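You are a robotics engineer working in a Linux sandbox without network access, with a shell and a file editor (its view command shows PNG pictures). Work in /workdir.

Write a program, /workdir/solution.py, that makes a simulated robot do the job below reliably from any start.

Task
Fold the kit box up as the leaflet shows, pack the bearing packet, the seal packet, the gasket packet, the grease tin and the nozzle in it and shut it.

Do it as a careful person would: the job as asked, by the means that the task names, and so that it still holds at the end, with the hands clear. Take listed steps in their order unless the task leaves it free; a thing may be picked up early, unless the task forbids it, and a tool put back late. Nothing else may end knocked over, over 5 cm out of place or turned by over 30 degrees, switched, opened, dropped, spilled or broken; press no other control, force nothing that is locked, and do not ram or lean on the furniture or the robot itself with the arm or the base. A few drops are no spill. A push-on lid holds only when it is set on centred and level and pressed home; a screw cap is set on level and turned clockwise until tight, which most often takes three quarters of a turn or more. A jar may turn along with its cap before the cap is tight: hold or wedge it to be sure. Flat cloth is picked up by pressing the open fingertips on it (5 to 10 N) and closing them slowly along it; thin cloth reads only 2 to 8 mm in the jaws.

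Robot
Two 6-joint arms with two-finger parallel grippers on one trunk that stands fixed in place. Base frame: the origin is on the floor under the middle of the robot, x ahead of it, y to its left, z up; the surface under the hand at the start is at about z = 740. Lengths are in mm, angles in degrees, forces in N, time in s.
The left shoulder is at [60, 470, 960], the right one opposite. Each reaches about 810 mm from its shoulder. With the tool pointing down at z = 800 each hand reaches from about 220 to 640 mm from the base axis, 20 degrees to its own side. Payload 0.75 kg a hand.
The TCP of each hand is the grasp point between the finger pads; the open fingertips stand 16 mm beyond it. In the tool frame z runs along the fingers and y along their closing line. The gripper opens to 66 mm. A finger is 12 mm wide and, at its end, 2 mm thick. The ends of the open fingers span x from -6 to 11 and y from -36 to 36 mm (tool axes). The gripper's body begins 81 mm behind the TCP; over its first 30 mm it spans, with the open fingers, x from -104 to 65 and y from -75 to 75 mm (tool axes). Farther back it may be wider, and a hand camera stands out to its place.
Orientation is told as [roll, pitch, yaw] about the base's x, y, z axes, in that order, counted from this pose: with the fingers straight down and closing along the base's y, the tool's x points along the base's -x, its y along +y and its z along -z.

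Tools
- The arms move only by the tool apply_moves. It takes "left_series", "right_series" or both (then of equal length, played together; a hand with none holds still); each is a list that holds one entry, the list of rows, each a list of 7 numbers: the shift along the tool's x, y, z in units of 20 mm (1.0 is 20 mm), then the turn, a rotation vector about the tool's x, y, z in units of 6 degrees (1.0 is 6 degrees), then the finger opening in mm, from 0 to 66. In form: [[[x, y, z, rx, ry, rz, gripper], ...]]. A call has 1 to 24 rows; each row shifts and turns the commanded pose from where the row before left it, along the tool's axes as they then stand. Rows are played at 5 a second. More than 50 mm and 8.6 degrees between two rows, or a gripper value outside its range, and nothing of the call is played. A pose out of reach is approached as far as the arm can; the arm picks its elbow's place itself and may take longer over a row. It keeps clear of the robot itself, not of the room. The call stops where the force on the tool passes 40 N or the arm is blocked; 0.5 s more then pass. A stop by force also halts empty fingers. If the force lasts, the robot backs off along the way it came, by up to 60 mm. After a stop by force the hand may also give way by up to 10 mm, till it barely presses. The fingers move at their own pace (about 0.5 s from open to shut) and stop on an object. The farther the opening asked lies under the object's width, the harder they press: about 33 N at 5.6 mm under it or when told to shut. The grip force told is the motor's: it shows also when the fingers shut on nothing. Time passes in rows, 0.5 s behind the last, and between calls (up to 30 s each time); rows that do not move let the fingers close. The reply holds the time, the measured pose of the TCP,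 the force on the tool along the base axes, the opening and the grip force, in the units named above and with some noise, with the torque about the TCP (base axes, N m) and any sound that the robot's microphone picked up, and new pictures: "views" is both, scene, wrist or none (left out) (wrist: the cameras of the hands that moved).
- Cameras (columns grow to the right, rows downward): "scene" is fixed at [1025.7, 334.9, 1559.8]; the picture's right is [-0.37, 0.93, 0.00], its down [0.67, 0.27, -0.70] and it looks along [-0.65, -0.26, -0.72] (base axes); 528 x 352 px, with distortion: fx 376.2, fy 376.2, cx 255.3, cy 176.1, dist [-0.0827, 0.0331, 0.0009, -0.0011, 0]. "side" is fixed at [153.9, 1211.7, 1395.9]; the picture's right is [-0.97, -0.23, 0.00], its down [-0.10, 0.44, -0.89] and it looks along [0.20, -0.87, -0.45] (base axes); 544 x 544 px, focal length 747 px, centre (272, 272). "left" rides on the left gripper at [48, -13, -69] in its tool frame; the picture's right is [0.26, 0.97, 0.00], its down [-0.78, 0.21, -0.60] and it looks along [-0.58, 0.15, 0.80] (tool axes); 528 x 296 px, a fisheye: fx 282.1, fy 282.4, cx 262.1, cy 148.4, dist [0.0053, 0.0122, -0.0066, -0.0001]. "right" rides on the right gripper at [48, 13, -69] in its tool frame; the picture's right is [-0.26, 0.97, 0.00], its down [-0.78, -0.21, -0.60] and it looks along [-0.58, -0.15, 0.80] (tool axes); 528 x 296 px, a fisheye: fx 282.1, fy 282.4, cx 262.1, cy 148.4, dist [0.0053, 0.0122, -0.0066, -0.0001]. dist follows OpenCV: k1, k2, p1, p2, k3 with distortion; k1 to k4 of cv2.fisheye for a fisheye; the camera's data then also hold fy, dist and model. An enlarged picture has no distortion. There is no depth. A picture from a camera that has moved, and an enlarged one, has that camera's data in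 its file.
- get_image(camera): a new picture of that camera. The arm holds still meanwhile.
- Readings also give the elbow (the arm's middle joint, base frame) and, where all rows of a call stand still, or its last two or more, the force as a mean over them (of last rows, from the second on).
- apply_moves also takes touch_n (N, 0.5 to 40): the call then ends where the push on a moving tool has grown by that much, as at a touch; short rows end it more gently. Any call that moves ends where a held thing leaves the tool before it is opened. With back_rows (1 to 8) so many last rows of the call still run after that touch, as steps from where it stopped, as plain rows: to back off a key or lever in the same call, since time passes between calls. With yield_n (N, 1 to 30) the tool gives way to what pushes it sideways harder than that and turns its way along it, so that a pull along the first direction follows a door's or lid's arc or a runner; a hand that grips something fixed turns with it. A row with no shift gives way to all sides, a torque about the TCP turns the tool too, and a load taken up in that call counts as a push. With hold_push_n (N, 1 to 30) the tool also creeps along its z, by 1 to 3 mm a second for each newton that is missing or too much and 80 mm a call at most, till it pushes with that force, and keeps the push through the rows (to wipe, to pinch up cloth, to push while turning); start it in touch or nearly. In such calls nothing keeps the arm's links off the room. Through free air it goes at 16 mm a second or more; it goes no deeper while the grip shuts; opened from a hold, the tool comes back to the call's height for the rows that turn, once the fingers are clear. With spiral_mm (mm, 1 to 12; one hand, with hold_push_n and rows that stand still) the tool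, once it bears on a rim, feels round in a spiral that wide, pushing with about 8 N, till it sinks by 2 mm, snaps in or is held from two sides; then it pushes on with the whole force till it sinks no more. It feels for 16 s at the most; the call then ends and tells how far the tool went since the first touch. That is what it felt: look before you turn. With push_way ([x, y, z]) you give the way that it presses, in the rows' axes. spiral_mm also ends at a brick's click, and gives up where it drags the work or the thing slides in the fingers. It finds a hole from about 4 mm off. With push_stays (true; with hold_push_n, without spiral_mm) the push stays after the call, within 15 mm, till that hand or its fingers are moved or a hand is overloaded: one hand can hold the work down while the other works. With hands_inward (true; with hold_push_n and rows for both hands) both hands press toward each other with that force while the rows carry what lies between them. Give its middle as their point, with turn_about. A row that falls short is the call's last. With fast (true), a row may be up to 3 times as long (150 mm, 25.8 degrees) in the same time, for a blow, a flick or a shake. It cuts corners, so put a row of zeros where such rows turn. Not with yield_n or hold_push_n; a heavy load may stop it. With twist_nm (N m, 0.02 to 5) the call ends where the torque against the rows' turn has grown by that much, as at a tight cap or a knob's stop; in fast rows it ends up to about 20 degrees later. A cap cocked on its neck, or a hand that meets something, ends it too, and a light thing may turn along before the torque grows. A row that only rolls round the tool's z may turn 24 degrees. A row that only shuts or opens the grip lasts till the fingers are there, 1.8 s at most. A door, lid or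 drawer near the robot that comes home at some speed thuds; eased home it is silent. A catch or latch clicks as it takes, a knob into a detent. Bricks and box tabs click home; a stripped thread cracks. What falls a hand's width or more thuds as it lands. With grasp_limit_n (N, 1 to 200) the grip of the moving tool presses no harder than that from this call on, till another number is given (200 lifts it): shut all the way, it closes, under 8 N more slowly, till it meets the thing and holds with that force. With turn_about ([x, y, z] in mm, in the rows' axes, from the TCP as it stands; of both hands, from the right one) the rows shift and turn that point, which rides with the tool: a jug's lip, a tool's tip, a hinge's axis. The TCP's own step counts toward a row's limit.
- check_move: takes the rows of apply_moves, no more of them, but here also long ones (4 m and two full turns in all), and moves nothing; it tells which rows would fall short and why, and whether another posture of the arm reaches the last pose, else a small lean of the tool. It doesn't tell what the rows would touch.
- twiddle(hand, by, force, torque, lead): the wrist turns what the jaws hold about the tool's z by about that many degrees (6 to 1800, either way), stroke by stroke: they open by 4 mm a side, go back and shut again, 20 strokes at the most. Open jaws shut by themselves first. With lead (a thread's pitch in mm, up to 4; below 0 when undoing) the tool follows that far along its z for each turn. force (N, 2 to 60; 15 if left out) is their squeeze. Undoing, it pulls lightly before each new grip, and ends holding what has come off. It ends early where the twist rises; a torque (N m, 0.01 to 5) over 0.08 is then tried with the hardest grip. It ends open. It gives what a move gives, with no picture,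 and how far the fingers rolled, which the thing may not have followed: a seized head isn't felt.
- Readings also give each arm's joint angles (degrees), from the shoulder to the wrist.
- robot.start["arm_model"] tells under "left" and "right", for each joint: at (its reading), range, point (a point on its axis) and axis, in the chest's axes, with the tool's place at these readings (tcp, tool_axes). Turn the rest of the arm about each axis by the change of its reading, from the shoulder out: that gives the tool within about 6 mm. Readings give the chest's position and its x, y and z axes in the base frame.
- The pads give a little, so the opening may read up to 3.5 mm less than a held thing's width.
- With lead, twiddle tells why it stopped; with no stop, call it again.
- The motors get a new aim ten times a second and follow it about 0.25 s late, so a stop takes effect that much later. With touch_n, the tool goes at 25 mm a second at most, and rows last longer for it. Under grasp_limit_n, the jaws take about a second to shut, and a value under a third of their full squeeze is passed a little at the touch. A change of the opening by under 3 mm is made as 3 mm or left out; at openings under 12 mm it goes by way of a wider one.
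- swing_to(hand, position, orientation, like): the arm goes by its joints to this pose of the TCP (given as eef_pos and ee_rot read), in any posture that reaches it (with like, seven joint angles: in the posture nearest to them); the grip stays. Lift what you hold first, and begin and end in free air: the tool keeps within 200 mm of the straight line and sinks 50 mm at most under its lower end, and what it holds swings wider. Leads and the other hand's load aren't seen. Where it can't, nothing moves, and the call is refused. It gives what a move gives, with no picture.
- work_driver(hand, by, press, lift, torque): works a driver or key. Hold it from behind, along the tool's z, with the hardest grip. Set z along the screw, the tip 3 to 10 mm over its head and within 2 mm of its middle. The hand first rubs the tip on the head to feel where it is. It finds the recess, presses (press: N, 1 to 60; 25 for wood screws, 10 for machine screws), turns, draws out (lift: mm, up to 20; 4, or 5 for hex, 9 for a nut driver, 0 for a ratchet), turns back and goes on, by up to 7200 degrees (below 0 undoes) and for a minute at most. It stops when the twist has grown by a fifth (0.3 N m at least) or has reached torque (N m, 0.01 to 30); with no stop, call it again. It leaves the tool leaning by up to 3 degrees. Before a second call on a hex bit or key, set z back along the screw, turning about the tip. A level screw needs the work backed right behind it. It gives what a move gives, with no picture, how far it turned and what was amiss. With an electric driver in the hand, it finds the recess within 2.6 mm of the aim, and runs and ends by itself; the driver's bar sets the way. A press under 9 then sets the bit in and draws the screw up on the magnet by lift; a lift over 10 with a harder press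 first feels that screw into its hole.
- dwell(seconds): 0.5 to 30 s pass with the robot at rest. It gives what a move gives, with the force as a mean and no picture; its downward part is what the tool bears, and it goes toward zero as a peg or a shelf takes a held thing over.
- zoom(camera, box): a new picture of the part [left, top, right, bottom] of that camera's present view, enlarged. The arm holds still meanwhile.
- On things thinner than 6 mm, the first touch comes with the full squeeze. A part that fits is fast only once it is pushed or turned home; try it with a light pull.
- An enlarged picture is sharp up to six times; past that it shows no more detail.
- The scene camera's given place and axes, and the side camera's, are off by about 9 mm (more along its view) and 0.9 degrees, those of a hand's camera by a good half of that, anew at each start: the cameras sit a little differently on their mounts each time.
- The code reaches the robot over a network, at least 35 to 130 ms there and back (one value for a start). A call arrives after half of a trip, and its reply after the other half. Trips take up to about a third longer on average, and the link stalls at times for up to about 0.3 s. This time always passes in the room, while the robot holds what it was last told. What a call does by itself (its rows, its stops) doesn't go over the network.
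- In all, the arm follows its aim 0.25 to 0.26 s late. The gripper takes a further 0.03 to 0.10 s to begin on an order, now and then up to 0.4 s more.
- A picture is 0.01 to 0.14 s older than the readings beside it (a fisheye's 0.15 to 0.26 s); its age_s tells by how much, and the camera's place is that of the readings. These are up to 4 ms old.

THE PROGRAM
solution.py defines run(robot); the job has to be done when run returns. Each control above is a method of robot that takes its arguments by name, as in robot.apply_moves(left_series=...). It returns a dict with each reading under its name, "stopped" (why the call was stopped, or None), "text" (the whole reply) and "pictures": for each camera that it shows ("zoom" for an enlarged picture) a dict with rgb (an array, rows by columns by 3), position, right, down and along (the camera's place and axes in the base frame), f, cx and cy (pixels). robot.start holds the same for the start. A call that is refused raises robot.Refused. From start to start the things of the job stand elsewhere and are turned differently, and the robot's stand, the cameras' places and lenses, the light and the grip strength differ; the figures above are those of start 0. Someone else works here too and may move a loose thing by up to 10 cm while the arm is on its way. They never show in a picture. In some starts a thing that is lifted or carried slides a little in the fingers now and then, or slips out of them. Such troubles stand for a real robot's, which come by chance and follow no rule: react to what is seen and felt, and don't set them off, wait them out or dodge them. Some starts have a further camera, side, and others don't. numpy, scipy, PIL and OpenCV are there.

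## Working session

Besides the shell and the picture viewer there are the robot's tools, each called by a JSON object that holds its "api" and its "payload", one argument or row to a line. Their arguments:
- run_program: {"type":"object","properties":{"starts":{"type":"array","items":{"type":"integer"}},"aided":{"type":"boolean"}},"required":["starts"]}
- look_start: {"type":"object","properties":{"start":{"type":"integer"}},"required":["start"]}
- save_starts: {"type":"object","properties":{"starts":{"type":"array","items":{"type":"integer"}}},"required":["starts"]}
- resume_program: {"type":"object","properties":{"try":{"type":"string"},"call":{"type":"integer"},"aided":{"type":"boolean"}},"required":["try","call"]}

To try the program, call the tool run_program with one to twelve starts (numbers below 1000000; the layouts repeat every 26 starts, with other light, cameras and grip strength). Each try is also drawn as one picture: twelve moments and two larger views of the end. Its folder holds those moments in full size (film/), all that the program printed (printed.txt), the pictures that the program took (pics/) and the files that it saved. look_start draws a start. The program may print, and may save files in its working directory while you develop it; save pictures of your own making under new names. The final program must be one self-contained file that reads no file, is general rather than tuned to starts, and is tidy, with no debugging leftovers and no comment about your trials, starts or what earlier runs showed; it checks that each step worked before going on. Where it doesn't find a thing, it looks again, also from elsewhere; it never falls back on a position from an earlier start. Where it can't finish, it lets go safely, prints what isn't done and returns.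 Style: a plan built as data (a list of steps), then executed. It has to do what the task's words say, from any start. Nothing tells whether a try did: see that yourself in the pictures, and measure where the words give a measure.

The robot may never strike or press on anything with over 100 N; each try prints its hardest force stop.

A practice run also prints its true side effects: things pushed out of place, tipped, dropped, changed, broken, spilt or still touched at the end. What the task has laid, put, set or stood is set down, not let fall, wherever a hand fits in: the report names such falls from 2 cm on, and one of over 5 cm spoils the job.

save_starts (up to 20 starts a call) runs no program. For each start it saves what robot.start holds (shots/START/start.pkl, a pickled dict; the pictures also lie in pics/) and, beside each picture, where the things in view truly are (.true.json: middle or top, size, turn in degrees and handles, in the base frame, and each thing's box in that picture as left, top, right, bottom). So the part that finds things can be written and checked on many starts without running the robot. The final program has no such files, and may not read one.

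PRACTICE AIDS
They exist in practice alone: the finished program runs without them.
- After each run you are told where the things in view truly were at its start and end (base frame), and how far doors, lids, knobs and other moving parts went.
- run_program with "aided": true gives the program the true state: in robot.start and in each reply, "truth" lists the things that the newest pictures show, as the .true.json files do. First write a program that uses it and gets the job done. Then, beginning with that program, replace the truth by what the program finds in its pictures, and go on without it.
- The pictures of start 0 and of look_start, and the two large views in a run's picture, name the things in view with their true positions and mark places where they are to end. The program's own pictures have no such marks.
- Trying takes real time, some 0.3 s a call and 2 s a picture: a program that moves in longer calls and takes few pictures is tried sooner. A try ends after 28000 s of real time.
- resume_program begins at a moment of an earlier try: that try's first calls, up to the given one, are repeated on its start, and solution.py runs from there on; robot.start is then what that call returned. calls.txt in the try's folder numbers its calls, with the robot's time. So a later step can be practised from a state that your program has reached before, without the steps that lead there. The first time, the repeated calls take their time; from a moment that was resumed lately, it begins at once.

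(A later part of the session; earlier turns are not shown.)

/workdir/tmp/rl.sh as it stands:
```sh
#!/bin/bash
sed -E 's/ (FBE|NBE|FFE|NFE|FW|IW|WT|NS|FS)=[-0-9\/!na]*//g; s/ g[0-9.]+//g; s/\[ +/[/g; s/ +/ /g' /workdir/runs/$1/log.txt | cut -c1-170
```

```bash
cd /workdir
for s in 11 18 22 25; do echo "--- $s"; sed -n '/^== 24/,$p' runs/070_start$s/log.txt | sed -E 's/(FBE|FFE|NBE|NFE|Nw|Fw|NS|FS|IW|FW)=[-0-9\/!na]+ ?//g; s/ g[0-9.]+//g; s/\[ +/[/g; s/ +/ /g' | cut -c1-130 | grep -v -E 'TROUBLE|eased|touched' | head -17; done
```

```text
--- 11
== 24 @1070 1785s shut the lid
1078 ~ half [396 1 -2] LID=54 FL=67 WT=85 | l [-13 76 51] e[0 -2 0] w0.0 r [-23 17 123] e[0 -2 1] w0.0
1085 ~ lowered [396 1 -2] LID=69 FL=67 WT=85 | l [-13 98 82] e[0 0 -1] w23.1 r [-25 34 95] e[-2 -1 1] w0.0
1089 ~ landed [396 0 -2] LID=74 FL=91 WT=79 | l [-14 73 62] e[-1 -1 -2] w20.5 r [-25 34 93] e[-2 -1 -1] w0.0
1091 ~ tucked [398 1 -1] LID=76 FL=110 WT=79 | l [-13 70 58] e[1 2 -2] w22.1 r [-27 33 93] e[-2 -2 -1] w0.0
1093 ~ entered [398 1 -1] LID=82 FL=92 WT=79 | l [-11 74 56] e[3 1 -2] w11.2 r [-25 41 76] e[-1 0 4] w0.0
1095 ~ shut [398 0 -1] LID=82 FL=91 WT=81 | l [-12 78 51] e[1 0 -2] w0.0 r [-25 42 75] e[-1 0 3] w0.0
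1099 ~ left [398 62 -1] LID=86 FL=91 WT=80 | l [-12 66 82] e[-1 0 -2] w0.0 r [-25 -18 76] e[-2 2 4] w0.0
1103 ~ home [398 64 -1] LID=95 FL=84 WT=80 | l [-12 68 79] e[-2 4 -4] w0.0 r [-25 -16 60] e[-2 3 10] w0.0
1113 look l [303 35 -28] e [10. -8.8 -5.2] 0.51 WIDE WT=87/59! BW=95/87! LID=84/94! FL=75/102!
1122 look l [288 41 -26] e [-3.9 -3.3 -1.9] 0.44 WIDE WT=87/59! BW=69/87! LID=96/94 FL=75/102!
1131 look l [293 38 -27] e [1.7 -6. -2.8] 0.41 WIDE WT=87/59! BW=77/87! LID=94/94 FL=75/102!
1140 look l [288 41 -25] e [-4. -2.7 -0.9] 0.44 WIDE WT=87/59! BW=72/87! LID=95/93 FL=75/102!
END @1142 2118s cpu 144
--- 18
== 24 @1135 1974s shut the lid
1146 ~ half [400 -2 -3] LID=54 FL=66 WT=85 | l [-15 77 51] e[-1 -2 0] w0.0 r [-21 19 121] e[4 -2 -1] w0.0
1153 ~ lowered [400 -2 -3] LID=69 FL=66 WT=85 | l [-13 99 83] e[1 0 -1] w23.1 r [-23 36 94] e[1 0 0] w0.0
1157 ~ landed [400 -2 -3] LID=75 FL=92 WT=79 | l [-15 74 61] e[0 -1 -3] w20.8 r [-23 35 92] e[1 -1 -2] w0.0
1159 ~ tucked [401 -1 -2] LID=76 FL=111 WT=79 | l [-14 71 58] e[0 2 -3] w22.2 r [-24 34 92] e[1 -1 -2] w0.0
1161 ~ entered [401 -1 -2] LID=83 FL=92 WT=79 | l [-13 75 56] e[1 1 -2] w12.4 r [-21 42 74] e[4 0 2] w0.0
1163 ~ shut [400 -1 -2] LID=83 FL=92 WT=80 | l [-13 79 50] e[0 0 -3] w0.0 r [-20 42 74] e[3 0 2] w0.0
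1167 ~ left [399 59 -2] LID=87 FL=91 WT=79 | l [-13 68 79] e[-4 -1 -4] w0.0 r [-18 -16 74] e[3 2 2] w0.0
1171 ~ home [400 62 -2] BW=87 LID=95 FL=85 WT=79 | l [-14 69 77] e[-4 4 -6] w0.0 r [-18 -16 60] e[3 2 9] w0.0
1181 look l [293 45 -19] e [2. 3.3 0.3] 0.89 WIDE WT=87/60! BW=90/88 LID=90/94 FL=61/101!
 lid 0.83 -2.0
1187 ~ wall [291 42 -19] LID=94 FL=95 WT=74 | l [1 78 53] e[0 0 2] w0.0
1193 look l [295 43 -19] e [4.6 1.3 0.1] 0.85 WT=87/66! BW=84/87 LID=95/93 FL=61/101!
 lid 0.64 -2.0
== 25 @1194 2122s take the hands clear
END @1196 2124s cpu 107
--- 22
== 24 @940 1633s shut the lid
948 ~ half [396 -1 -4] LID=54 FL=65 WT=86 | l [-12 78 51] e[1 -1 0] w0.0 r [-24 21 123] e[0 -1 1] w0.0
954 ~ lowered [396 -1 -4] LID=68 FL=65 WT=86 | l [-13 100 82] e[0 0 -1] w23.5 r [-25 36 97] e[-2 -1 3] w0.0
958 ~ landed [396 -1 -4] LID=72 FL=95 WT=79 | l [-12 75 62] e[1 -1 -2] w20.0 r [-24 35 94] e[-1 -2 0] w0.0
960 ~ tucked [397 -1 -3] LID=76 FL=113 WT=79 | l [-12 70 59] e[1 -1 -1] w22.0 r [-24 35 94] e[0 -3 -1] w0.0
962 ~ entered [397 -1 -3] LID=82 FL=94 WT=80 | l [-11 75 57] e[1 -1 -1] w10.0 r [-23 44 76] e[0 0 4] w0.0
964 ~ shut [397 -1 -3] LID=82 FL=92 WT=81 | l [-12 78 52] e[1 -2 -2] w0.0 r [-23 44 76] e[0 0 4] w0.0
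968 ~ left [398 61 -4] BW=87 LID=85 FL=91 WT=80 | l [-13 67 79] e[-2 1 -4] w0.0 r [-24 -15 77] e[-2 3 4] w0.0
972 ~ home [397 63 -3] BW=87 LID=95 FL=85 WT=80 | l [-11 68 77] e[-3 4 -6] w0.0 r [-22 -15 59] e[-1 2 9] w0.0
982 look l [294 51 -21] e [0. 2.7 -0.4] 0.78 WIDE WT=87/60! BW=98/87! LID=81/94! FL=75/102!
 lid 0.85 -1.0
989 ~ wall [294 48 -21] LID=94 FL=93 WT=72 | l [-3 78 52] e[-2 1 1] w0.0
995 look l [296 50 -21] e [1.7 1.7 -0.4] 0.79 WT=87/67! BW=26/87! LID=37/93! FL=75/97!
 lid 0.64 -1.0
== 25 @996 1778s take the hands clear
END @998 1781s cpu 94
--- 25
== 24 @948 1652s shut the lid
958 ~ half [378 -3 -1] LID=54 FL=66 WT=87 | l [-13 74 51] e[1 -3 0] w0.0 r [-23 17 121] e[1 -3 -1] w0.0
965 ~ lowered [378 -3 -1] LID=70 FL=66 WT=87 | l [-14 98 84] e[0 0 0] w23.0 r [-24 34 92] e[0 0 -2] w0.0
969 ~ landed [378 -3 -1] LID=76 FL=91 WT=87 | l [-14 71 62] e[0 -2 -2] w20.6 r [-24 33 91] e[0 -1 -4] w0.0
971 ~ tucked [378 -3 -1] LID=76 FL=112 WT=87 | l [-14 69 58] e[0 1 -2] w21.8 r [-24 33 90] e[0 -1 -4] w0.0
973 ~ entered [378 -3 -1] LID=83 FL=92 WT=87 | l [-13 72 57] e[1 -1 -1] w12.0 r [-22 41 73] e[2 0 1] w0.0
975 ~ shut [377 -3 0] LID=83 FL=92 WT=88 | l [-12 76 51] e[0 -1 -2] w0.0 r [-21 41 73] e[2 1 1] w0.0
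979 ~ left [374 58 -1] LID=86 FL=91 WT=83 | l [-12 65 80] e[-4 0 -4] w0.0 r [-18 -17 74] e[0 4 2] w0.0
983 ~ home [375 61 -1] BW=87 LID=95 FL=85 WT=83 | l [-13 67 78] e[-4 5 -5] w0.0 r [-18 -17 59] e[1 3 9] w0.0
 !! 987 heard: thud, thud, thud
994 look l [313 70 0] e [99.4 218.6 109.2] 0.07 WIDE BW=144/nan LID=100/nan
1003 look l [312 46 0] e [97.8 194.1 109.5] 0.08 WIDE BW=136/nan LID=96/nan
1012 look l [314 33 0] e [99. 181.8 109.4] 0.09 WIDE BW=112/nan LID=104/nan
1021 look l [224 -117 -8] e [9.7 31.6 101.4] 0.08 WIDE BW=21/nan LID=22/nan
END @1023 1967s cpu 135
```

```bash
cd /workdir; for s in 19 14 8 16 23; do echo "--- $s"; sed -n '/^== 24/,$p' runs/070_start$s/log.txt | sed -E 's/(FBE|FFE|NBE|NFE|Nw|Fw|NS|FS|IW|FW)=[-0-9\/!na]+ ?//g; s/ g[0-9.]+//g; s/\[ +/[/g; s/ +/ /g; s/ r \[.*//' | grep -E 'landed|tucked|entered|~ shut|eased|left'; done; grep eased runs/070_start{11,18,22,25}/log.txt | sed -E 's/(FBE|FFE|NBE|NFE|Nw|Fw|NS|FS|IW|FW)=[-0-9\/!na]+ ?//g; s/ g[0-9.]+//g; s/\[ +/[/g; s/ +/ /g; s/ r \[.*//;s/.*txt://'; ls runs/070_start22/pics | tail -26 | grep png | tr '\n' ' '; ls runs/070_start22/film | tr '\n' ' '
```

```text
--- 19
1137 ~ landed [401 3 -2] LID=78 FL=90 WT=85 | l [-14 71 62] e[2 -4 -2] w20.4
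1139 ~ tucked [401 3 -2] LID=76 FL=111 WT=85 | l [-14 70 58] e[1 0 -2] w22.2
1141 ~ entered [401 3 -2] LID=82 FL=92 WT=85 | l [-13 75 57] e[3 0 -2] w10.7
1143 ~ shut [401 3 -2] LID=82 FL=92 WT=85 | l [-15 76 51] e[1 -2 -2] w0.0
1145 ~ eased [401 3 -2] LID=82 FL=92 WT=85 | l [-13 74 53] e[2 -2 0] w0.0
1147 ~ left [401 3 -2] LID=82 FL=92 WT=85 | l [-14 125 86] e[0 -1 2] w0.0
--- 14
1025 ~ landed [384 -5 -3] LID=79 FL=90 WT=84 | l [-12 71 62] e[1 -3 -1] w21.1
1027 ~ tucked [384 -4 -3] LID=77 FL=119 WT=84 | l [-13 65 60] e[-1 -2 -1] w21.9
1029 ~ entered [384 -3 -3] LID=84 FL=107 WT=84 | l [-13 70 56] e[0 -1 -2] w11.9
1031 ~ shut [384 -3 -3] LID=84 FL=91 WT=84 | l [-14 73 50] e[-2 -2 -4] w0.0
1033 ~ eased [384 -3 -3] LID=84 FL=91 WT=84 | l [-16 73 51] e[-2 0 -3] w0.0
1035 ~ left [384 -3 -3] LID=84 FL=91 WT=84 | l [-14 125 84] e[0 2 1] w0.0
--- 8
996 ~ landed [390 -4 -2] LID=77 FL=92 WT=85 | l [-15 72 62] e[0 -2 -2] w20.5
998 ~ tucked [390 -3 -2] LID=76 FL=117 WT=85 | l [-15 67 58] e[-1 0 -2] w21.6
1000 ~ entered [390 -3 -2] LID=83 FL=104 WT=85 | l [-15 71 57] e[-1 -1 -1] w11.9
1002 ~ shut [390 -3 -2] LID=83 FL=91 WT=85 | l [-16 74 50] e[-2 -3 -3] w0.0
1004 ~ eased [390 -3 -2] LID=83 FL=91 WT=85 | l [-18 75 51] e[-2 1 -2] w0.0
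1006 ~ left [390 -2 -2] LID=83 FL=91 WT=85 | l [-18 125 83] e[-2 2 -1] w0.0
--- 16
1057 ~ landed [393 -11 -1] LID=78 FL=92 WT=86 | l [-13 73 62] e[1 -2 -1] w20.8
1059 ~ tucked [393 -9 -1] LID=76 FL=119 WT=86 | l [-14 67 58] e[0 0 -2] w21.9
1061 ~ entered [393 -9 -1] LID=82 FL=111 WT=86 | l [-15 72 56] e[-1 -1 -2] w12.0
1063 ~ shut [393 -9 -1] LID=82 FL=94 WT=86 | l [-16 74 51] e[-3 -3 -3] w0.3
1065 ~ eased [393 -9 -1] LID=83 FL=92 WT=86 | l [-18 74 52] e[-2 0 -1] w0.0
1067 ~ left [393 -9 -1] LID=83 FL=92 WT=86 | l [-19 122 85] e[-3 -2 1] w0.0
--- 23
1058 ~ landed [396 2 -2] LID=78 FL=93 WT=84 | l [-12 72 63] e[1 -3 -1] w20.5
1060 ~ tucked [396 3 -2] LID=76 FL=119 WT=84 | l [-12 67 58] e[1 -1 -2] w21.8
1062 ~ entered [396 3 -2] LID=83 FL=105 WT=84 | l [-12 71 57] e[1 -3 -1] w10.4
1064 ~ shut [396 3 -2] LID=83 FL=91 WT=85 | l [-13 73 51] e[0 -5 -2] w0.0
1066 ~ eased [396 3 -2] LID=84 FL=93 WT=84 | l [-12 72 52] e[1 -1 -2] w0.0
1068 ~ left [396 3 -2] LID=84 FL=91 WT=84 | l [-12 124 83] e[0 1 0] w0.0
1097 ~ eased [398 1 -1] LID=83 FL=91 WT=81 | l [-14 79 50] e[-1 2 -4] w0.0
1165 ~ eased [399 2 -2] LID=84 FL=91 WT=80 | l [-14 78 51] e[-2 3 -3] w0.0
966 ~ eased [397 -1 -3] LID=82 FL=93 WT=81 | l [-12 77 51] e[0 -1 -2] w0.0
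977 ~ eased [377 -4 -1] LID=83 FL=92 WT=87 | l [-14 78 50] e[0 1 -3] w0.0
912_left.png 914_left.png 935_left.png 937_left.png 941_left.png 945_right.png 947_right.png 968_right.png 970_right.png 973_right.png 977_right.png 979_right.png 999_right.png 00_0s.png 01_107s.png 02_267s.png 03_718s.png 04_1094s.png 05_1235s.png 06_1300s.png 07_1609s.png 08_1889s.png 09_2039s.png 10_2047s.png 11_2137s.png 
```

```bash
cd /workdir; for s in 6 20 21; do echo "--- $s"; sed -n '/^== 24/,$p' runs/070_start$s/log.txt | sed -E 's/(FBE|FFE|NBE|NFE|Nw|Fw|NS|FS|IW)=[-0-9\/!na]+ ?//g; s/ g[0-9.]+//g; s/\[ +/[/g; s/ +/ /g' | cut -c1-140 | head -10; done; grep -h "~ half" runs/06[1-4]_*/log.txt | sed -E 's/(FBE|FFE|NBE|NFE|Nw|Fw|NS|FS|IW|FL|LID|BW)=[-0-9\/!na]+ ?//g; s/ g[0-9.]+//g; s/\[ +/[/g; s/ +/ /g; s/ w0.*//; s/^[0-9]+ ~ half//' | head -24 | paste - -
```

```text
--- 6
== 24 @1143 1952s shut the lid
1152 ~ half [397 -2 -3] FW=91 LID=54 FL=66 WT=85 | l [-11 78 52] e[2 -1 1] w0.0 r [-19 19 122] e[4 -2 0] w0.0
1161 ~ lowered [397 -2 -4] FW=89 LID=69 FL=66 WT=85 | l [-18 100 83] e[-5 1 0] w23.0 r [-22 36 94] e[1 0 0] w0.0
1163 ~ touched [397 -2 -4] FW=89 LID=74 FL=90 WT=85 | l [-15 74 66] e[-2 -1 2] w23.0 r [-22 36 94] e[1 0 0] w0.2
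1165 ~ landed [397 -2 -4] FW=90 LID=77 FL=90 WT=85 | l [-15 73 63] e[-1 -2 -1] w20.6 r [-22 35 93] e[1 -1 -1] w0.2
1167 ~ tucked [397 -2 -4] FW=89 LID=76 FL=113 WT=85 | l [-16 70 58] e[-3 1 -3] w21.9 r [-22 35 93] e[1 -1 -2] w0.0
1169 ~ entered [397 -2 -4] FW=90 LID=83 FL=92 WT=85 | l [-14 74 58] e[-1 -1 -1] w12.2 r [-21 42 74] e[3 0 2] w0.2
1171 ~ shut [396 -2 -3] FW=89 LID=83 FL=91 WT=86 | l [-13 78 52] e[-2 -1 -2] w0.0 r [-19 43 74] e[2 0 2] w0.2
1173 ~ eased [394 -1 -3] FW=89 LID=83 FL=91 WT=86 | l [-13 78 51] e[-2 1 -3] w0.0 r [-19 43 74] e[1 1 2] w0.2
1175 ~ left [392 57 -4] BW=87 FW=89 LID=86 FL=91 WT=85 | l [-15 68 78] e[-8 0 -5] w0.0 r [-14 -14 75] e[0 3 3] w0.0
--- 20
== 24 @1027 1743s shut the lid
1035 ~ half [400 2 -1] FW=91 LID=54 FL=70 WT=84 | l [-11 77 51] e[1 -2 0] w0.0 r [-19 21 124] e[4 0 2] w0.0
1041 ~ lowered [401 2 0] FW=89 LID=69 FL=70 WT=84 | l [-12 99 82] e[-1 0 -1] w23.0 r [-22 37 95] e[2 0 1] w0.0
1043 ~ touched [401 2 0] FW=89 LID=73 FL=90 WT=84 | l [-12 74 64] e[0 -1 1] w23.0 r [-21 36 95] e[2 -1 0] w0.0
1045 ~ landed [401 2 0] FW=90 LID=76 FL=90 WT=79 | l [-12 73 62] e[0 -2 -2] w19.8 r [-21 36 94] e[2 -1 0] w0.0
1047 ~ tucked [402 2 0] FW=90 LID=76 FL=114 WT=79 | l [-13 69 59] e[0 -1 -2] w21.8 r [-22 36 93] e[2 -1 -1] w0.0
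1049 ~ entered [402 2 0] FW=90 LID=83 FL=91 WT=81 | l [-12 74 57] e[1 -1 -1] w9.6 r [-21 44 76] e[3 1 4] w0.0
1051 ~ shut [401 2 0] FW=90 LID=83 FL=91 WT=81 | l [-11 76 51] e[0 -3 -2] w0.0 r [-20 45 75] e[3 2 3] w0.0
1053 ~ eased [402 1 0] FW=90 LID=83 FL=92 WT=81 | l [-12 76 51] e[0 -1 -3] w0.0 r [-21 46 75] e[3 2 3] w0.0
1055 ~ left [399 62 0] FW=90 LID=85 FL=91 WT=80 | l [-11 67 79] e[-4 1 -5] w0.0 r [-19 -13 76] e[1 4 4] w0.0
--- 21
== 24 @972 1716s shut the lid
980 ~ half [396 3 -2] FW=91 LID=55 FL=69 WT=85 | l [-12 78 51] e[1 0 0] w0.0 r [-18 22 122] e[5 1 0] w0.0
986 ~ lowered [396 3 -2] FW=89 LID=70 FL=69 WT=85 | l [-13 99 82] e[0 0 -1] w23.0 r [-22 39 94] e[2 3 0] w0.0
988 ~ touched [396 3 -2] FW=89 LID=76 FL=87 WT=85 | l [-14 73 65] e[0 -1 1] w23.0 r [-22 38 94] e[2 3 -1] w0.0
990 ~ landed [396 3 -2] FW=90 LID=77 FL=89 WT=80 | l [-14 73 62] e[0 -1 -2] w19.8 r [-22 38 93] e[2 3 -1] w0.0
992 ~ tucked [397 4 -1] FW=89 LID=76 FL=112 WT=81 | l [-13 70 59] e[0 1 -2] w21.8 r [-22 37 93] e[2 2 -2] w0.0
994 ~ entered [398 4 -1] FW=90 LID=83 FL=92 WT=81 | l [-14 74 56] e[0 1 -2] w10.2 r [-20 45 75] e[5 4 3] w0.0
996 ~ shut [397 4 -1] FW=90 LID=83 FL=91 WT=82 | l [-14 78 51] e[-1 0 -3] w0.0 r [-19 45 75] e[5 4 3] w0.0
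998 ~ eased [395 5 -1] FW=90 LID=83 FL=91 WT=82 | l [-13 79 51] e[-1 2 -3] w0.0 r [-18 45 75] e[3 5 3] w0.0
1000 ~ left [396 66 -2] FW=89 LID=86 FL=91 WT=81 | l [-15 67 80] e[-2 1 -3] w0.0 r [-18 -15 75] e[3 6 3] w0.0
 [402 4 -3] FW=91 WT=83 | l [21 76 52] e[0 -1 1]	 [390 4 -1] FW=90 WT=84 | l [22 74 52] e[2 -4 1]
 [393 -1 -178] FW=90 WT=84 | r [23 77 51] e[1 -1 0]	 [385 -2 -4] FW=90 WT=81 | l [25 77 51] e[2 0 0]
 [392 -5 -3] FW=90 WT=84 | l [19 74 51] e[0 -4 0]	 [401 3 -3] FW=90 WT=83 | l [22 76 52] e[1 -3 1]
 [400 2 -2] FW=90 WT=83 | l [22 74 52] e[1 -4 1]	 [383 2 -175] FW=91 WT=81 | r [18 76 52] e[0 -3 1]
 [398 -1 -1] FW=91 WT=84 | l [20 76 51] e[2 -2 0]	 [395 1 -4] FW=90 WT=88 | l [23 75 51] e[3 -2 0]
 [396 2 -3] FW=91 WT=82 | l [22 75 52] e[1 -3 1]	 [409 18 -5] FW=91 WT=84 | l [19 75 52] e[2 -2 1]
 [439 99 -32] FW=91 WT=87 | l [20 83 49] e[16 70 -2]	 [399 -2 -4] FW=89 WT=85 | l [26 78 51] e[5 1 0]
 [410 12 -6] FW=89 WT=85 | l [24 76 51] e[5 0 0]	 [419 20 -8] FW=89 WT=87 | l [21 76 51] e[3 0 0]
 [391 -3 -5] FW=91 WT=80 | l [20 77 51] e[1 -1 0]	 [398 -1 -4] FW=90 WT=85 | l [24 75 52] e[1 -2 1]
 [417 32 -7] FW=90 WT=88 | l [20 66 50] e[7 5 -1]	 [400 1 -2] FW=91 WT=82 | l [24 78 51] e[2 -1 0]
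 [398 -2 -1] FW=91 WT=86 | l [24 78 51] e[2 -2 0]	 [411 19 -3] FW=90 WT=89 | l [20 70 50] e[3 0 -1]
 [427 45 -10] FW=90 WT=89 | l [20 62 48] e[7 7 -3]	 [466 124 -26] FW=89 WT=89 | l [10 29 49] e[9 25 -2]
```

```bash
cd /workdir; wc -l dev/*.py; grep -n "^def \|^class " dev/fold.py
```

```text
    68 dev/box.py
    67 dev/calib.py
   389 dev/core.py
    85 dev/devkit.py
   794 dev/fold.py
    93 dev/job.py
   291 dev/pack.py
   126 dev/parts.py
    65 dev/plan.py
   203 dev/track.py
   204 dev/vision.py
  2385 total
8:def rest_angle(peak):
13:def prop_pose(arm, point, lean=0.0):
19:def stand_pose(box, point, toward, lean):
24:def hold_down(rig, spots, force):
34:def lift_off(rig, *arms):
39:def steady(rig, arm, way, within=2.0):
47:def held_up(arm):
52:def way_home(job):
59:def slide_box(job):
85:def draw_tray(job):
101:def strayed(job):
105:def centre_box(job, arm=None):
115:def centre_tray(job):
136:class Straddle:
259:def raise_flap(job, name, peak, enough):
281:def pinch(rig, arm, grasp, opening, squeeze, back=50):
289:def unpinch(rig, arm, opening, back=50):
295:def break_far_crease(job):
321:def turn_ear(job, arm, name, peak=150):
339:def press_ear(job, arm, name):
359:def fold_ears(job, end, enough):
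385:def crease_wall_top(job):
408:def raise_front_wall(job):
443:def roll_wall_over(job, x):
495:def press_tabs_home(job):
544:def lock_front_wall(job):
582:def crease_flap(job):
601:def on_lid(box, wall, lid, back, lean=25):
606:def behind_lid(box, wall, lid, off=0.0, lean=25):
613:def before_lid(box, y, z, lean=50, opening=0):
619:def reach_behind(job, pose):
624:def push_lid(job, *corners, **options):
630:def raise_back_wall(job):
668:def lid_gap(box, shots):
686:def look_at_lid(job):
698:def lower_lid(job):
717:def tuck_flap(job):
754:def press_lid_home(job):
764:def seat_inner_wall(job):
773:def shut_lid(job):
```

```bash
cd /workdir; sed -n 1,135p dev/fold.py; sed -n 580,794p dev/fold.py
```

```text
# ---------------------------------------------------------------- holding and sliding the box

PROPS = [((0, 30), (0, -200)), ((0, 100), (60, -140)), ((0, 100), (-60, -140)), ((-40, 60), (-60, -180))]


def rest_angle(peak):
    """The angle that a crease springs back to."""
    return 0.6 * max(peak - 12, 0)


def prop_pose(arm, point, lean=0.0):
    """Shut fingertips on a point, leaning away from the shoulder as far as the reach asks."""
    lean = max(lean, (np.linalg.norm(point[:2] - arm.shoulder[:2]) - 550) / 3.2)
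    return placed(point, tool_axes(leaning(arm.away(point), lean), -arm.away(point)), TIP)


def stand_pose(box, point, toward, lean):
    """Shut fingertips on a point of the box, pointing toward its front (1) or back (-1), the camera on the robot's side."""
    return placed(box.at(*point), tool_axes(leaning(box.way(0, toward), lean), box.way(-1, 0)), TIP)


def hold_down(rig, spots, force):
    """Stand shut fingertips on {arm: pose} and press."""
    for arm, pose in spots.items():
        rig.travel(arm, pose.shifted(HOVER * EZ), 0)
    rig.play({arm: rig.line(arm, [pose.shifted(8 * EZ)]) for arm, pose in spots.items()}, rest=1)
    for arm in spots:
        rig.settle(arm, 2)
    rig.play({arm: rig.line(arm, [pose, pose], pace=4, push=[NO_PUSH, -force * EZ]) for arm, pose in spots.items()})


def lift_off(rig, *arms):
    """Take the press off and rise."""
    rig.play({arm: rig.line(arm, [arm.eased().shifted(up * EZ) for up in (0, 12, HOVER)]) for arm in arms})


def steady(rig, arm, way, within=2.0):
    """Push harder or less along a level direction, till the fingertips have got to where they were sent."""
    for _ in range(2):
        miss = (arm.target()(TIP) - arm.pose()(TIP)) @ way
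        if abs(miss) > within:
            rig.move(arm, arm.target(), push=arm.push + way * np.clip(miss / 3.5, -1.5, 1.5), rest=2)


def held_up(arm):
    """How far the fingertips stay above where they were sent."""
    return arm.pose()(TIP)[2] - arm.target()(TIP)[2]


def way_home(job):
    """The box at each stage of its way to the working place."""
    step = np.r_[job.home[:2] - job.box.place[:2], wrap(job.home[2] - job.box.place[2])]
    count = int(max(np.linalg.norm(step[:2]), 4 * abs(step[2])) / 8) + 2
    return [Box(job.box.place + step * i / count) for i in range(count + 1)]


def slide_box(job):
    """Slide the box to its working place under the fingertips of both hands."""
    rig, boxes = job.rig, way_home(job)

    def awkwardness(spots):
        tips = [(arm, box.at(*spot)) for arm, spot in zip((job.fore, job.aft), spots) for box in boxes]
        return max(max(np.linalg.norm(tip[:2] - arm.shoulder[:2]) - 660, 5 * (285 - tip[0]), 0) for arm, tip in tips)

    spots = min(PROPS if job.box.angles["front wall"] < 5 else PROPS[::3], key=awkwardness)
    ways = {arm: [prop_pose(arm, box.at(*spot, CARD)) for box in boxes] for arm, spot in zip((job.fore, job.aft), spots)}
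    job.make_way(job.fore)
    hold_down(rig, {arm: way[0] for arm, way in ways.items()}, 9)
    tracks = {}
    for arm, way in ways.items():
        pushes = [3 * unit(b(TIP) - a(TIP) + 1e-6) - 9 * EZ for a, b in zip(way, way[1:])]
        tracks[arm] = [rig.line(arm, [pose], push=push)[-1] for pose, push in zip(way, pushes[:1] + pushes)]
    rig.play(tracks, rest=1)
    for _ in range(2):
        misses = {arm: (way[-1](TIP) - arm.pose()(TIP)) * (1, 1, 0) for arm, way in ways.items()}
        log("   slide miss", *[miss[:2].round() for miss in misses.values()])  # dev
        if max(map(np.linalg.norm, misses.values())) > 5:
            rig.play({arm: rig.line(arm, [way[-1]], push=arm.push + np.clip(misses[arm] / 6, -2, 2)) for arm, way in ways.items()}, rest=2)
    job.move_box(job.home)
    lift_off(rig, *ways)


def draw_tray(job):
    """Take the tray by its doubled front wall and draw it to its working place."""
    rig, arm, way = job.rig, job.fore, []
    for box in way_home(job):
        point = box.at(0, 76.5, 38)
        way.append(placed(point, tool_axes(prop_pose(arm, point).R[:, 2], box.way(-1, 0)), TIP))
    job.make_way(arm)
    pinch(rig, arm, way[0], 32, 25)
    rig.move(arm, way[1:], rest=2)
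    for axis in (EX, EY):
        steady(rig, arm, axis, 4)
    job.move_box(job.home)
    rig.move(arm, arm.eased(), rest=1)
    unpinch(rig, arm, 30)


def strayed(job):
    return max(np.linalg.norm(job.box.place[:2] - job.home[:2]), 4 * abs(wrap(job.box.place[2] - job.home[2])))


def centre_box(job, arm=None):
    """Bring the blank to its working place if it has strayed."""
    for slides in range(6):
        if strayed(job) < (8 if job.retrying and slides == 0 else 16):
            return
        slide_box(job)
        job.look(arm or job.fore)
    raise Failed("the box doesn't slide to its working place")


def centre_tray(job):
    """Bring the folded tray back if it has been pushed well off its working place."""
    for _ in range(3):
        if strayed(job) < 40:
            return
        for part in job.parts.values():
            if not part.floor and np.linalg.norm(part.place[:2] - job.home[:2]) < 190:
                set_aside(job, part)
        draw_tray(job)
        job.look(job.fore, 0)


# ---------------------------------------------------------------- folding a flap that lies on the bench

RECESS = 5.8
LEVEL = -2.7
SQUEEZES = [11, 18, 30, 24, 30, 30, 14, 30]
STANCES = {"near side": ((0, 1), 50), "far side": ((0, 1), 45), "inner wall": ((-1, 0), 0), "lid flap": ((-1, 0), 0),
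           "near wing": ((0, -1), 0), "far wing": ((0, -1), 0)}




def crease_flap(job):
    """Fold the lid's flap up, and back a little if it stands too steep to rub on the front wall and hold the lid."""
    rig, box, arm = job.rig, job.box, job.aft
    raise_flap(job, "lid flap", 132, 60)
    if box.angles["lid flap"] > 79:
        way = [stand_pose(box, box.base().inverse()(box.frames({"lid flap": angle})["lid flap"](vec(0, -314, CARD))), -1, 20)
               for angle in np.linspace(box.angles["lid flap"] + 25, 36, 10)]
        job.make_way(job.fore)
        hold_down(rig, {job.fore: prop_pose(job.fore, box.at(0, -20, CARD))}, 14)
        job.expect({"lid flap": 68})
        rig.travel(arm, way[0].shifted(50 * EZ), 0)
        rig.move(arm, way, pace=12, rest=2)
        rig.move(arm, way[::-3] + [way[0].shifted(50 * EZ)])
        lift_off(rig, job.fore)
        job.look(arm)
    if box.angles["lid flap"] > 84:
        raise Failed("the flap stands too steep")


def on_lid(box, wall, lid, back, lean=25):
    """Steep shut fingers with their tips on the lid's outside, so far from its crease."""
    return stand_pose(box, box.base().inverse()(box.frames({"back wall": wall, "lid": lid})["lid"](vec(-25, -129 - back, 0))), 1, lean)


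def behind_lid(box, wall, lid, off=0.0, lean=25):
    """Steep shut fingers behind the lid's end, or on its top once it leans forward."""
    edge = box.frames({"back wall": wall, "lid": lid})["lid"](vec(-25, -282.6, -2 - off))
    c, s = cos_sin(max(wall + lid, 90))
    return stand_pose(box, box.base().inverse()(edge) + 28 * vec(0, c, -s), 1, lean)


def before_lid(box, y, z, lean=50, opening=0):
    """Fingers that point at the box from the front, the lower one's tip at (y, z)."""
    c, s = cos_sin(lean)
    return stand_pose(box, (-15, y - c * opening / 2, z + s * opening / 2), -1, lean)


def reach_behind(job, pose):
    job.rig.travel(job.aft, pose.shifted(job.box.way(0, -30, 90)), 0)
    job.rig.move(job.aft, [pose.shifted(job.box.way(0, -30, -5)), pose])


def push_lid(job, *corners, **options):
    """Lead the lid from behind along straight lines through (back wall, lid) angles."""
    way = [stage for a, b in zip(corners, corners[1:]) for stage in np.linspace(a, b, int(np.abs(np.subtract(b, a)).sum() / 5.5) + 2)[1:]]
    job.rig.move(job.aft, [behind_lid(job.box, *stage) for stage in way], **options)


def raise_back_wall(job):
    """Hold the tray down, lift the lid by its near wing, then push it from behind till the back wall stands and the lid's crease gives."""
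    rig, box, arm = job.rig, job.box, job.aft

    def pose(wall, lid):
        frame = box.frames({"back wall": wall, "lid": lid})["near wing"]
        return placed(frame(vec(-100, -225, CARD / 2)), tool_axes(leaning(box.way(0, 1), 40 - 0.5 * (wall + lid)), box.way(0, -1)), TIP)

    job.finished |= {"lid flap", "near wing", "far wing"}
    if box.angles["back wall"] < 10:
        centre_box(job, arm)
    job.make_way(job.fore)
    hold_down(rig, {job.fore: stand_pose(box, (45, 27, CARD), -1, 20)}, 22)
    if box.angles["back wall"] < 20:
        job.expect({"back wall": 25, "lid": 0})
        pinch(rig, arm, pose(box.angles["back wall"], box.angles["lid"]), 36, 14, 55)
        pulls = [np.interp(i, (0, 1, 6), (1, 2.5, 0.7)) * EZ for i in range(13)]
        rig.move(arm, [pose(wall, 3) for wall in np.linspace(box.angles["back wall"], 66, 14)[1:]], push=pulls, rest=1)
        trace(job, "lifted")  # dev
        rig.move(arm, [pose(wall, 0) for wall in np.linspace(66, 30, 7)[1:]])
        unpinch(rig, arm, 30, 55)
        job.look(arm)
        if box.angles["back wall"] < 12:
            raise Failed("the back wall's crease hasn't given")
    reach_behind(job, behind_lid(box, box.angles["back wall"], box.angles["lid"]))
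    job.expect(RAISED)
    push_lid(job, (box.angles["back wall"], box.angles["lid"]), (90, 0), rest=1)
    push_lid(job, (90, 0), (90, 28), push=box.way(0, 2), rest=1)
    trace(job, "broken")  # dev
    push_lid(job, (90, 28), (90, 8), (40, 6))
    rig.move(arm, [arm.target().shifted(box.way(0, -25)), arm.target().shifted(box.way(0, -30, 70))])
    box.angles.update(job.guesses[0])
    lift_off(rig, job.fore)
    job.look(arm)
    if box.angles["back wall"] < 20:
        raise Failed("the back wall doesn't stay up")


def lid_gap(box, shots):
    """The degrees that the lid lacks of lying level: there its print looks alike from both sides. 90 if it stands open."""
    spots = np.dstack([*np.meshgrid(np.arange(-66.0, 67), np.arange(-259.0, -146)), np.zeros((113, 133))])
    views = [(View(picture, pose), np.dstack([picture["rgb"].mean(2), fingers]).astype("f4")) for picture, pose, fingers in shots[:2]]
    slips = np.hypot(*np.meshgrid(np.arange(-5, 6), np.arange(-5, 6)))

    def likeness(gap):
        points = box.frames({"back wall": 88, "lid": 92 - gap})["lid"](spots)
        patches = [sample(image, view.project(points)) for view, image in views]
        a, b = ((cv2.GaussianBlur(patch, (0, 0), 1.5) - cv2.GaussianBlur(patch, (0, 0), 4))[..., 0]
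                * (ndimage.maximum_filter(patch[..., 1], 17) < 0.1) for patch in patches)
        return np.max(cv2.matchTemplate(a, b[5:-5, 5:-5], cv2.TM_CCORR_NORMED) - 0.006 * slips**2)

    score, gap = max((likeness(gap), gap) for gap in np.arange(-6.0, 15))
    log("   lid", round(float(score), 2), gap)  # dev
    return gap if score > 0.42 else 90.0


def look_at_lid(job):
    """Find out how the lid stands; gives its gap."""
    job.expect(SHUT, SPRUNG)
    gap = lid_gap(job.box, job.look(job.fore, 0))
    if gap < 90:
        job.box.angles.update(SHUT, lid=92 - gap)
    else:
        job.expect(SPRUNG, RAISED)
        job.look(job.aft)
    return gap


def lower_lid(job):
    """Bring the lid down from behind till the wings are in, while the other hand keeps the box from sliding."""
    rig, box, fore, aft = job.rig, job.box, job.fore, job.aft
    wall, lid = box.angles["back wall"], box.angles["lid"]
    hold_down(rig, {fore: before_lid(box, 77, 51)}, 6 if lid < 35 else 12)
    if lid < 35:
        reach_behind(job, behind_lid(box, wall, lid))
        push_lid(job, (wall, lid), (88, max(lid, 10)), (88, 58), rest=1)
    else:
        way = [on_lid(box, *angles, 30, 42) for angles in np.linspace((wall - 8, lid), (89, lid + 11), 9)]
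        reach_behind(job, way[0])
        rig.move(aft, way, push=box.way(0, 1.2), rest=1)
        trace(job, "wall up")  # dev
        rig.move(aft, [on_lid(box, 89, lid + 11, 55, 36), on_lid(box, 89, 61, 90, 30), behind_lid(box, 88, 64)], pace=7, rest=1)
    trace(job, "half")  # dev
    if np.linalg.norm(fore.pose().p - fore.target().p) > 14:
        raise Failed("the box has slid")


def tuck_flap(job):
    """Bend the lid's flap back with one hand and lower the lid with the other, till the flap's edge is behind the front wall.

    The box would slide away from the flap's finger, so the other finger of that hand presses on the wall's top."""
    rig, box, fore, aft = job.rig, job.box, job.fore, job.aft
    rig.move(fore, [fore.eased().shifted(up * EZ) for up in (0, 14)], rest=1)
    rig.move(fore, before_lid(box, 106, 66, 58))
    for y in (76, 72):
        rig.move(fore, before_lid(box, y + 36, 80, 76, 23), 23, grasp_limit_n=200)
        rig.move(aft, [behind_lid(box, 88, lid, lean=lean) for lid, lean in ((64, 27), (68, 30), (72.5, 33))], pace=10, rest=1)
        if held_up(aft) > 14:
            raise Failed("the wings don't go in")
        rig.move(fore, before_lid(box, y + 24, 72, 76, 23), rest=1)
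        rig.settle(fore, 1.5)
        trace(job, "lowered")  # dev
        rig.move(fore, [before_lid(box, y + 2, 56, 76, 23), before_lid(box, y, 52.5, 76, 23)], pace=6, push=[box.way(0, -1)] * 2, rest=1)
        trace(job, "touched")  # dev
        rig.move(fore, fore.target(), push=-10 * EZ, rest=2)
        trace(job, "landed")  # dev
        if held_up(fore) > -7:
            rig.move(fore, [before_lid(box, y, 52.5, lean, 23) for lean in np.linspace(72, 44, 8)], push=-10 * EZ, rest=2)
            trace(job, "tucked")  # dev
            way = np.r_[np.linspace((72.5, 44, 23), (79, 44, 19), 5)[1:], np.linspace((79, 44, 19), (83, 60, 13), 5)[1:]]
            rig.play({fore: rig.line(fore, [before_lid(box, y, 52.5, *stage[1:]) for stage in way], list(way[:, 2]), push=-10 * EZ),
                      aft: rig.line(aft, [behind_lid(box, 88, stage[0], lean=33) for stage in way])}, rest=1)
            trace(job, "entered")  # dev
            rig.move(fore, before_lid(box, y + 1, 53.5, 62), 0, push=-10 * EZ, rest=2)
            trace(job, "shut")  # dev
        rig.move(fore, fore.eased(), rest=1)
        trace(job, "eased")  # dev
        rig.move(fore, [fore.target().shifted(box.way(0, *step)) for step in ((4, 5), (14, 12), (50, 30))], pace=8)
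        trace(job, "left")  # dev
        if aft.pose()(TIP)[2] < behind_lid(box, 88, 83)(TIP)[2] + 8:
            return
    raise Failed("the flap doesn't go in")


def press_lid_home(job):
    """Press the lid down and draw it back a little."""
    rig, box, arm = job.rig, job.box, job.aft
    for push in ((0, 0, -3), (0, 0, -8), (0, -3.5, -12)):
        rig.move(arm, behind_lid(box, 89, 91, -2), pace=4, push=box.way(*push), rest=2)
    trace(job, "home")  # dev
    rig.move(arm, [arm.eased(), arm.eased().shifted(20 * EZ)], pace=3)
    lift_off(rig, arm)


def seat_inner_wall(job):
    """Press on the inner wall's top, since work on the lid may lift its tabs a little."""
    rig, arm = job.rig, job.fore
    hold_down(rig, {arm: prop_pose(arm, job.box.at(0, 74.5, 51), -4)}, 20)
    rig.move(arm, arm.target(), push=arm.push, rest=2)
    trace(job, "wall")  # dev
    lift_off(rig, arm)


def shut_lid(job):
    """Lower the lid, tuck its flap in and press it home; see that it stays shut with the hands clear."""
    gap = look_at_lid(job) if job.retrying else 90
    for presses in range(3):
        if gap <= 1 + presses:
            break
        if gap == 90:
            centre_tray(job)
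            job.make_way(job.fore)
            job.expect(SHUT, SPRUNG, RAISED)
            lower_lid(job)
            tuck_flap(job)
        else:
            job.make_way(job.aft)
            job.rig.travel(job.aft, behind_lid(job.box, 88, 72), 0)
        press_lid_home(job)
        gap = look_at_lid(job)
    if gap <= 3:
        seat_inner_wall(job)
        gap = look_at_lid(job)
    if gap > 3:
        raise Failed("the lid isn't shut")
```

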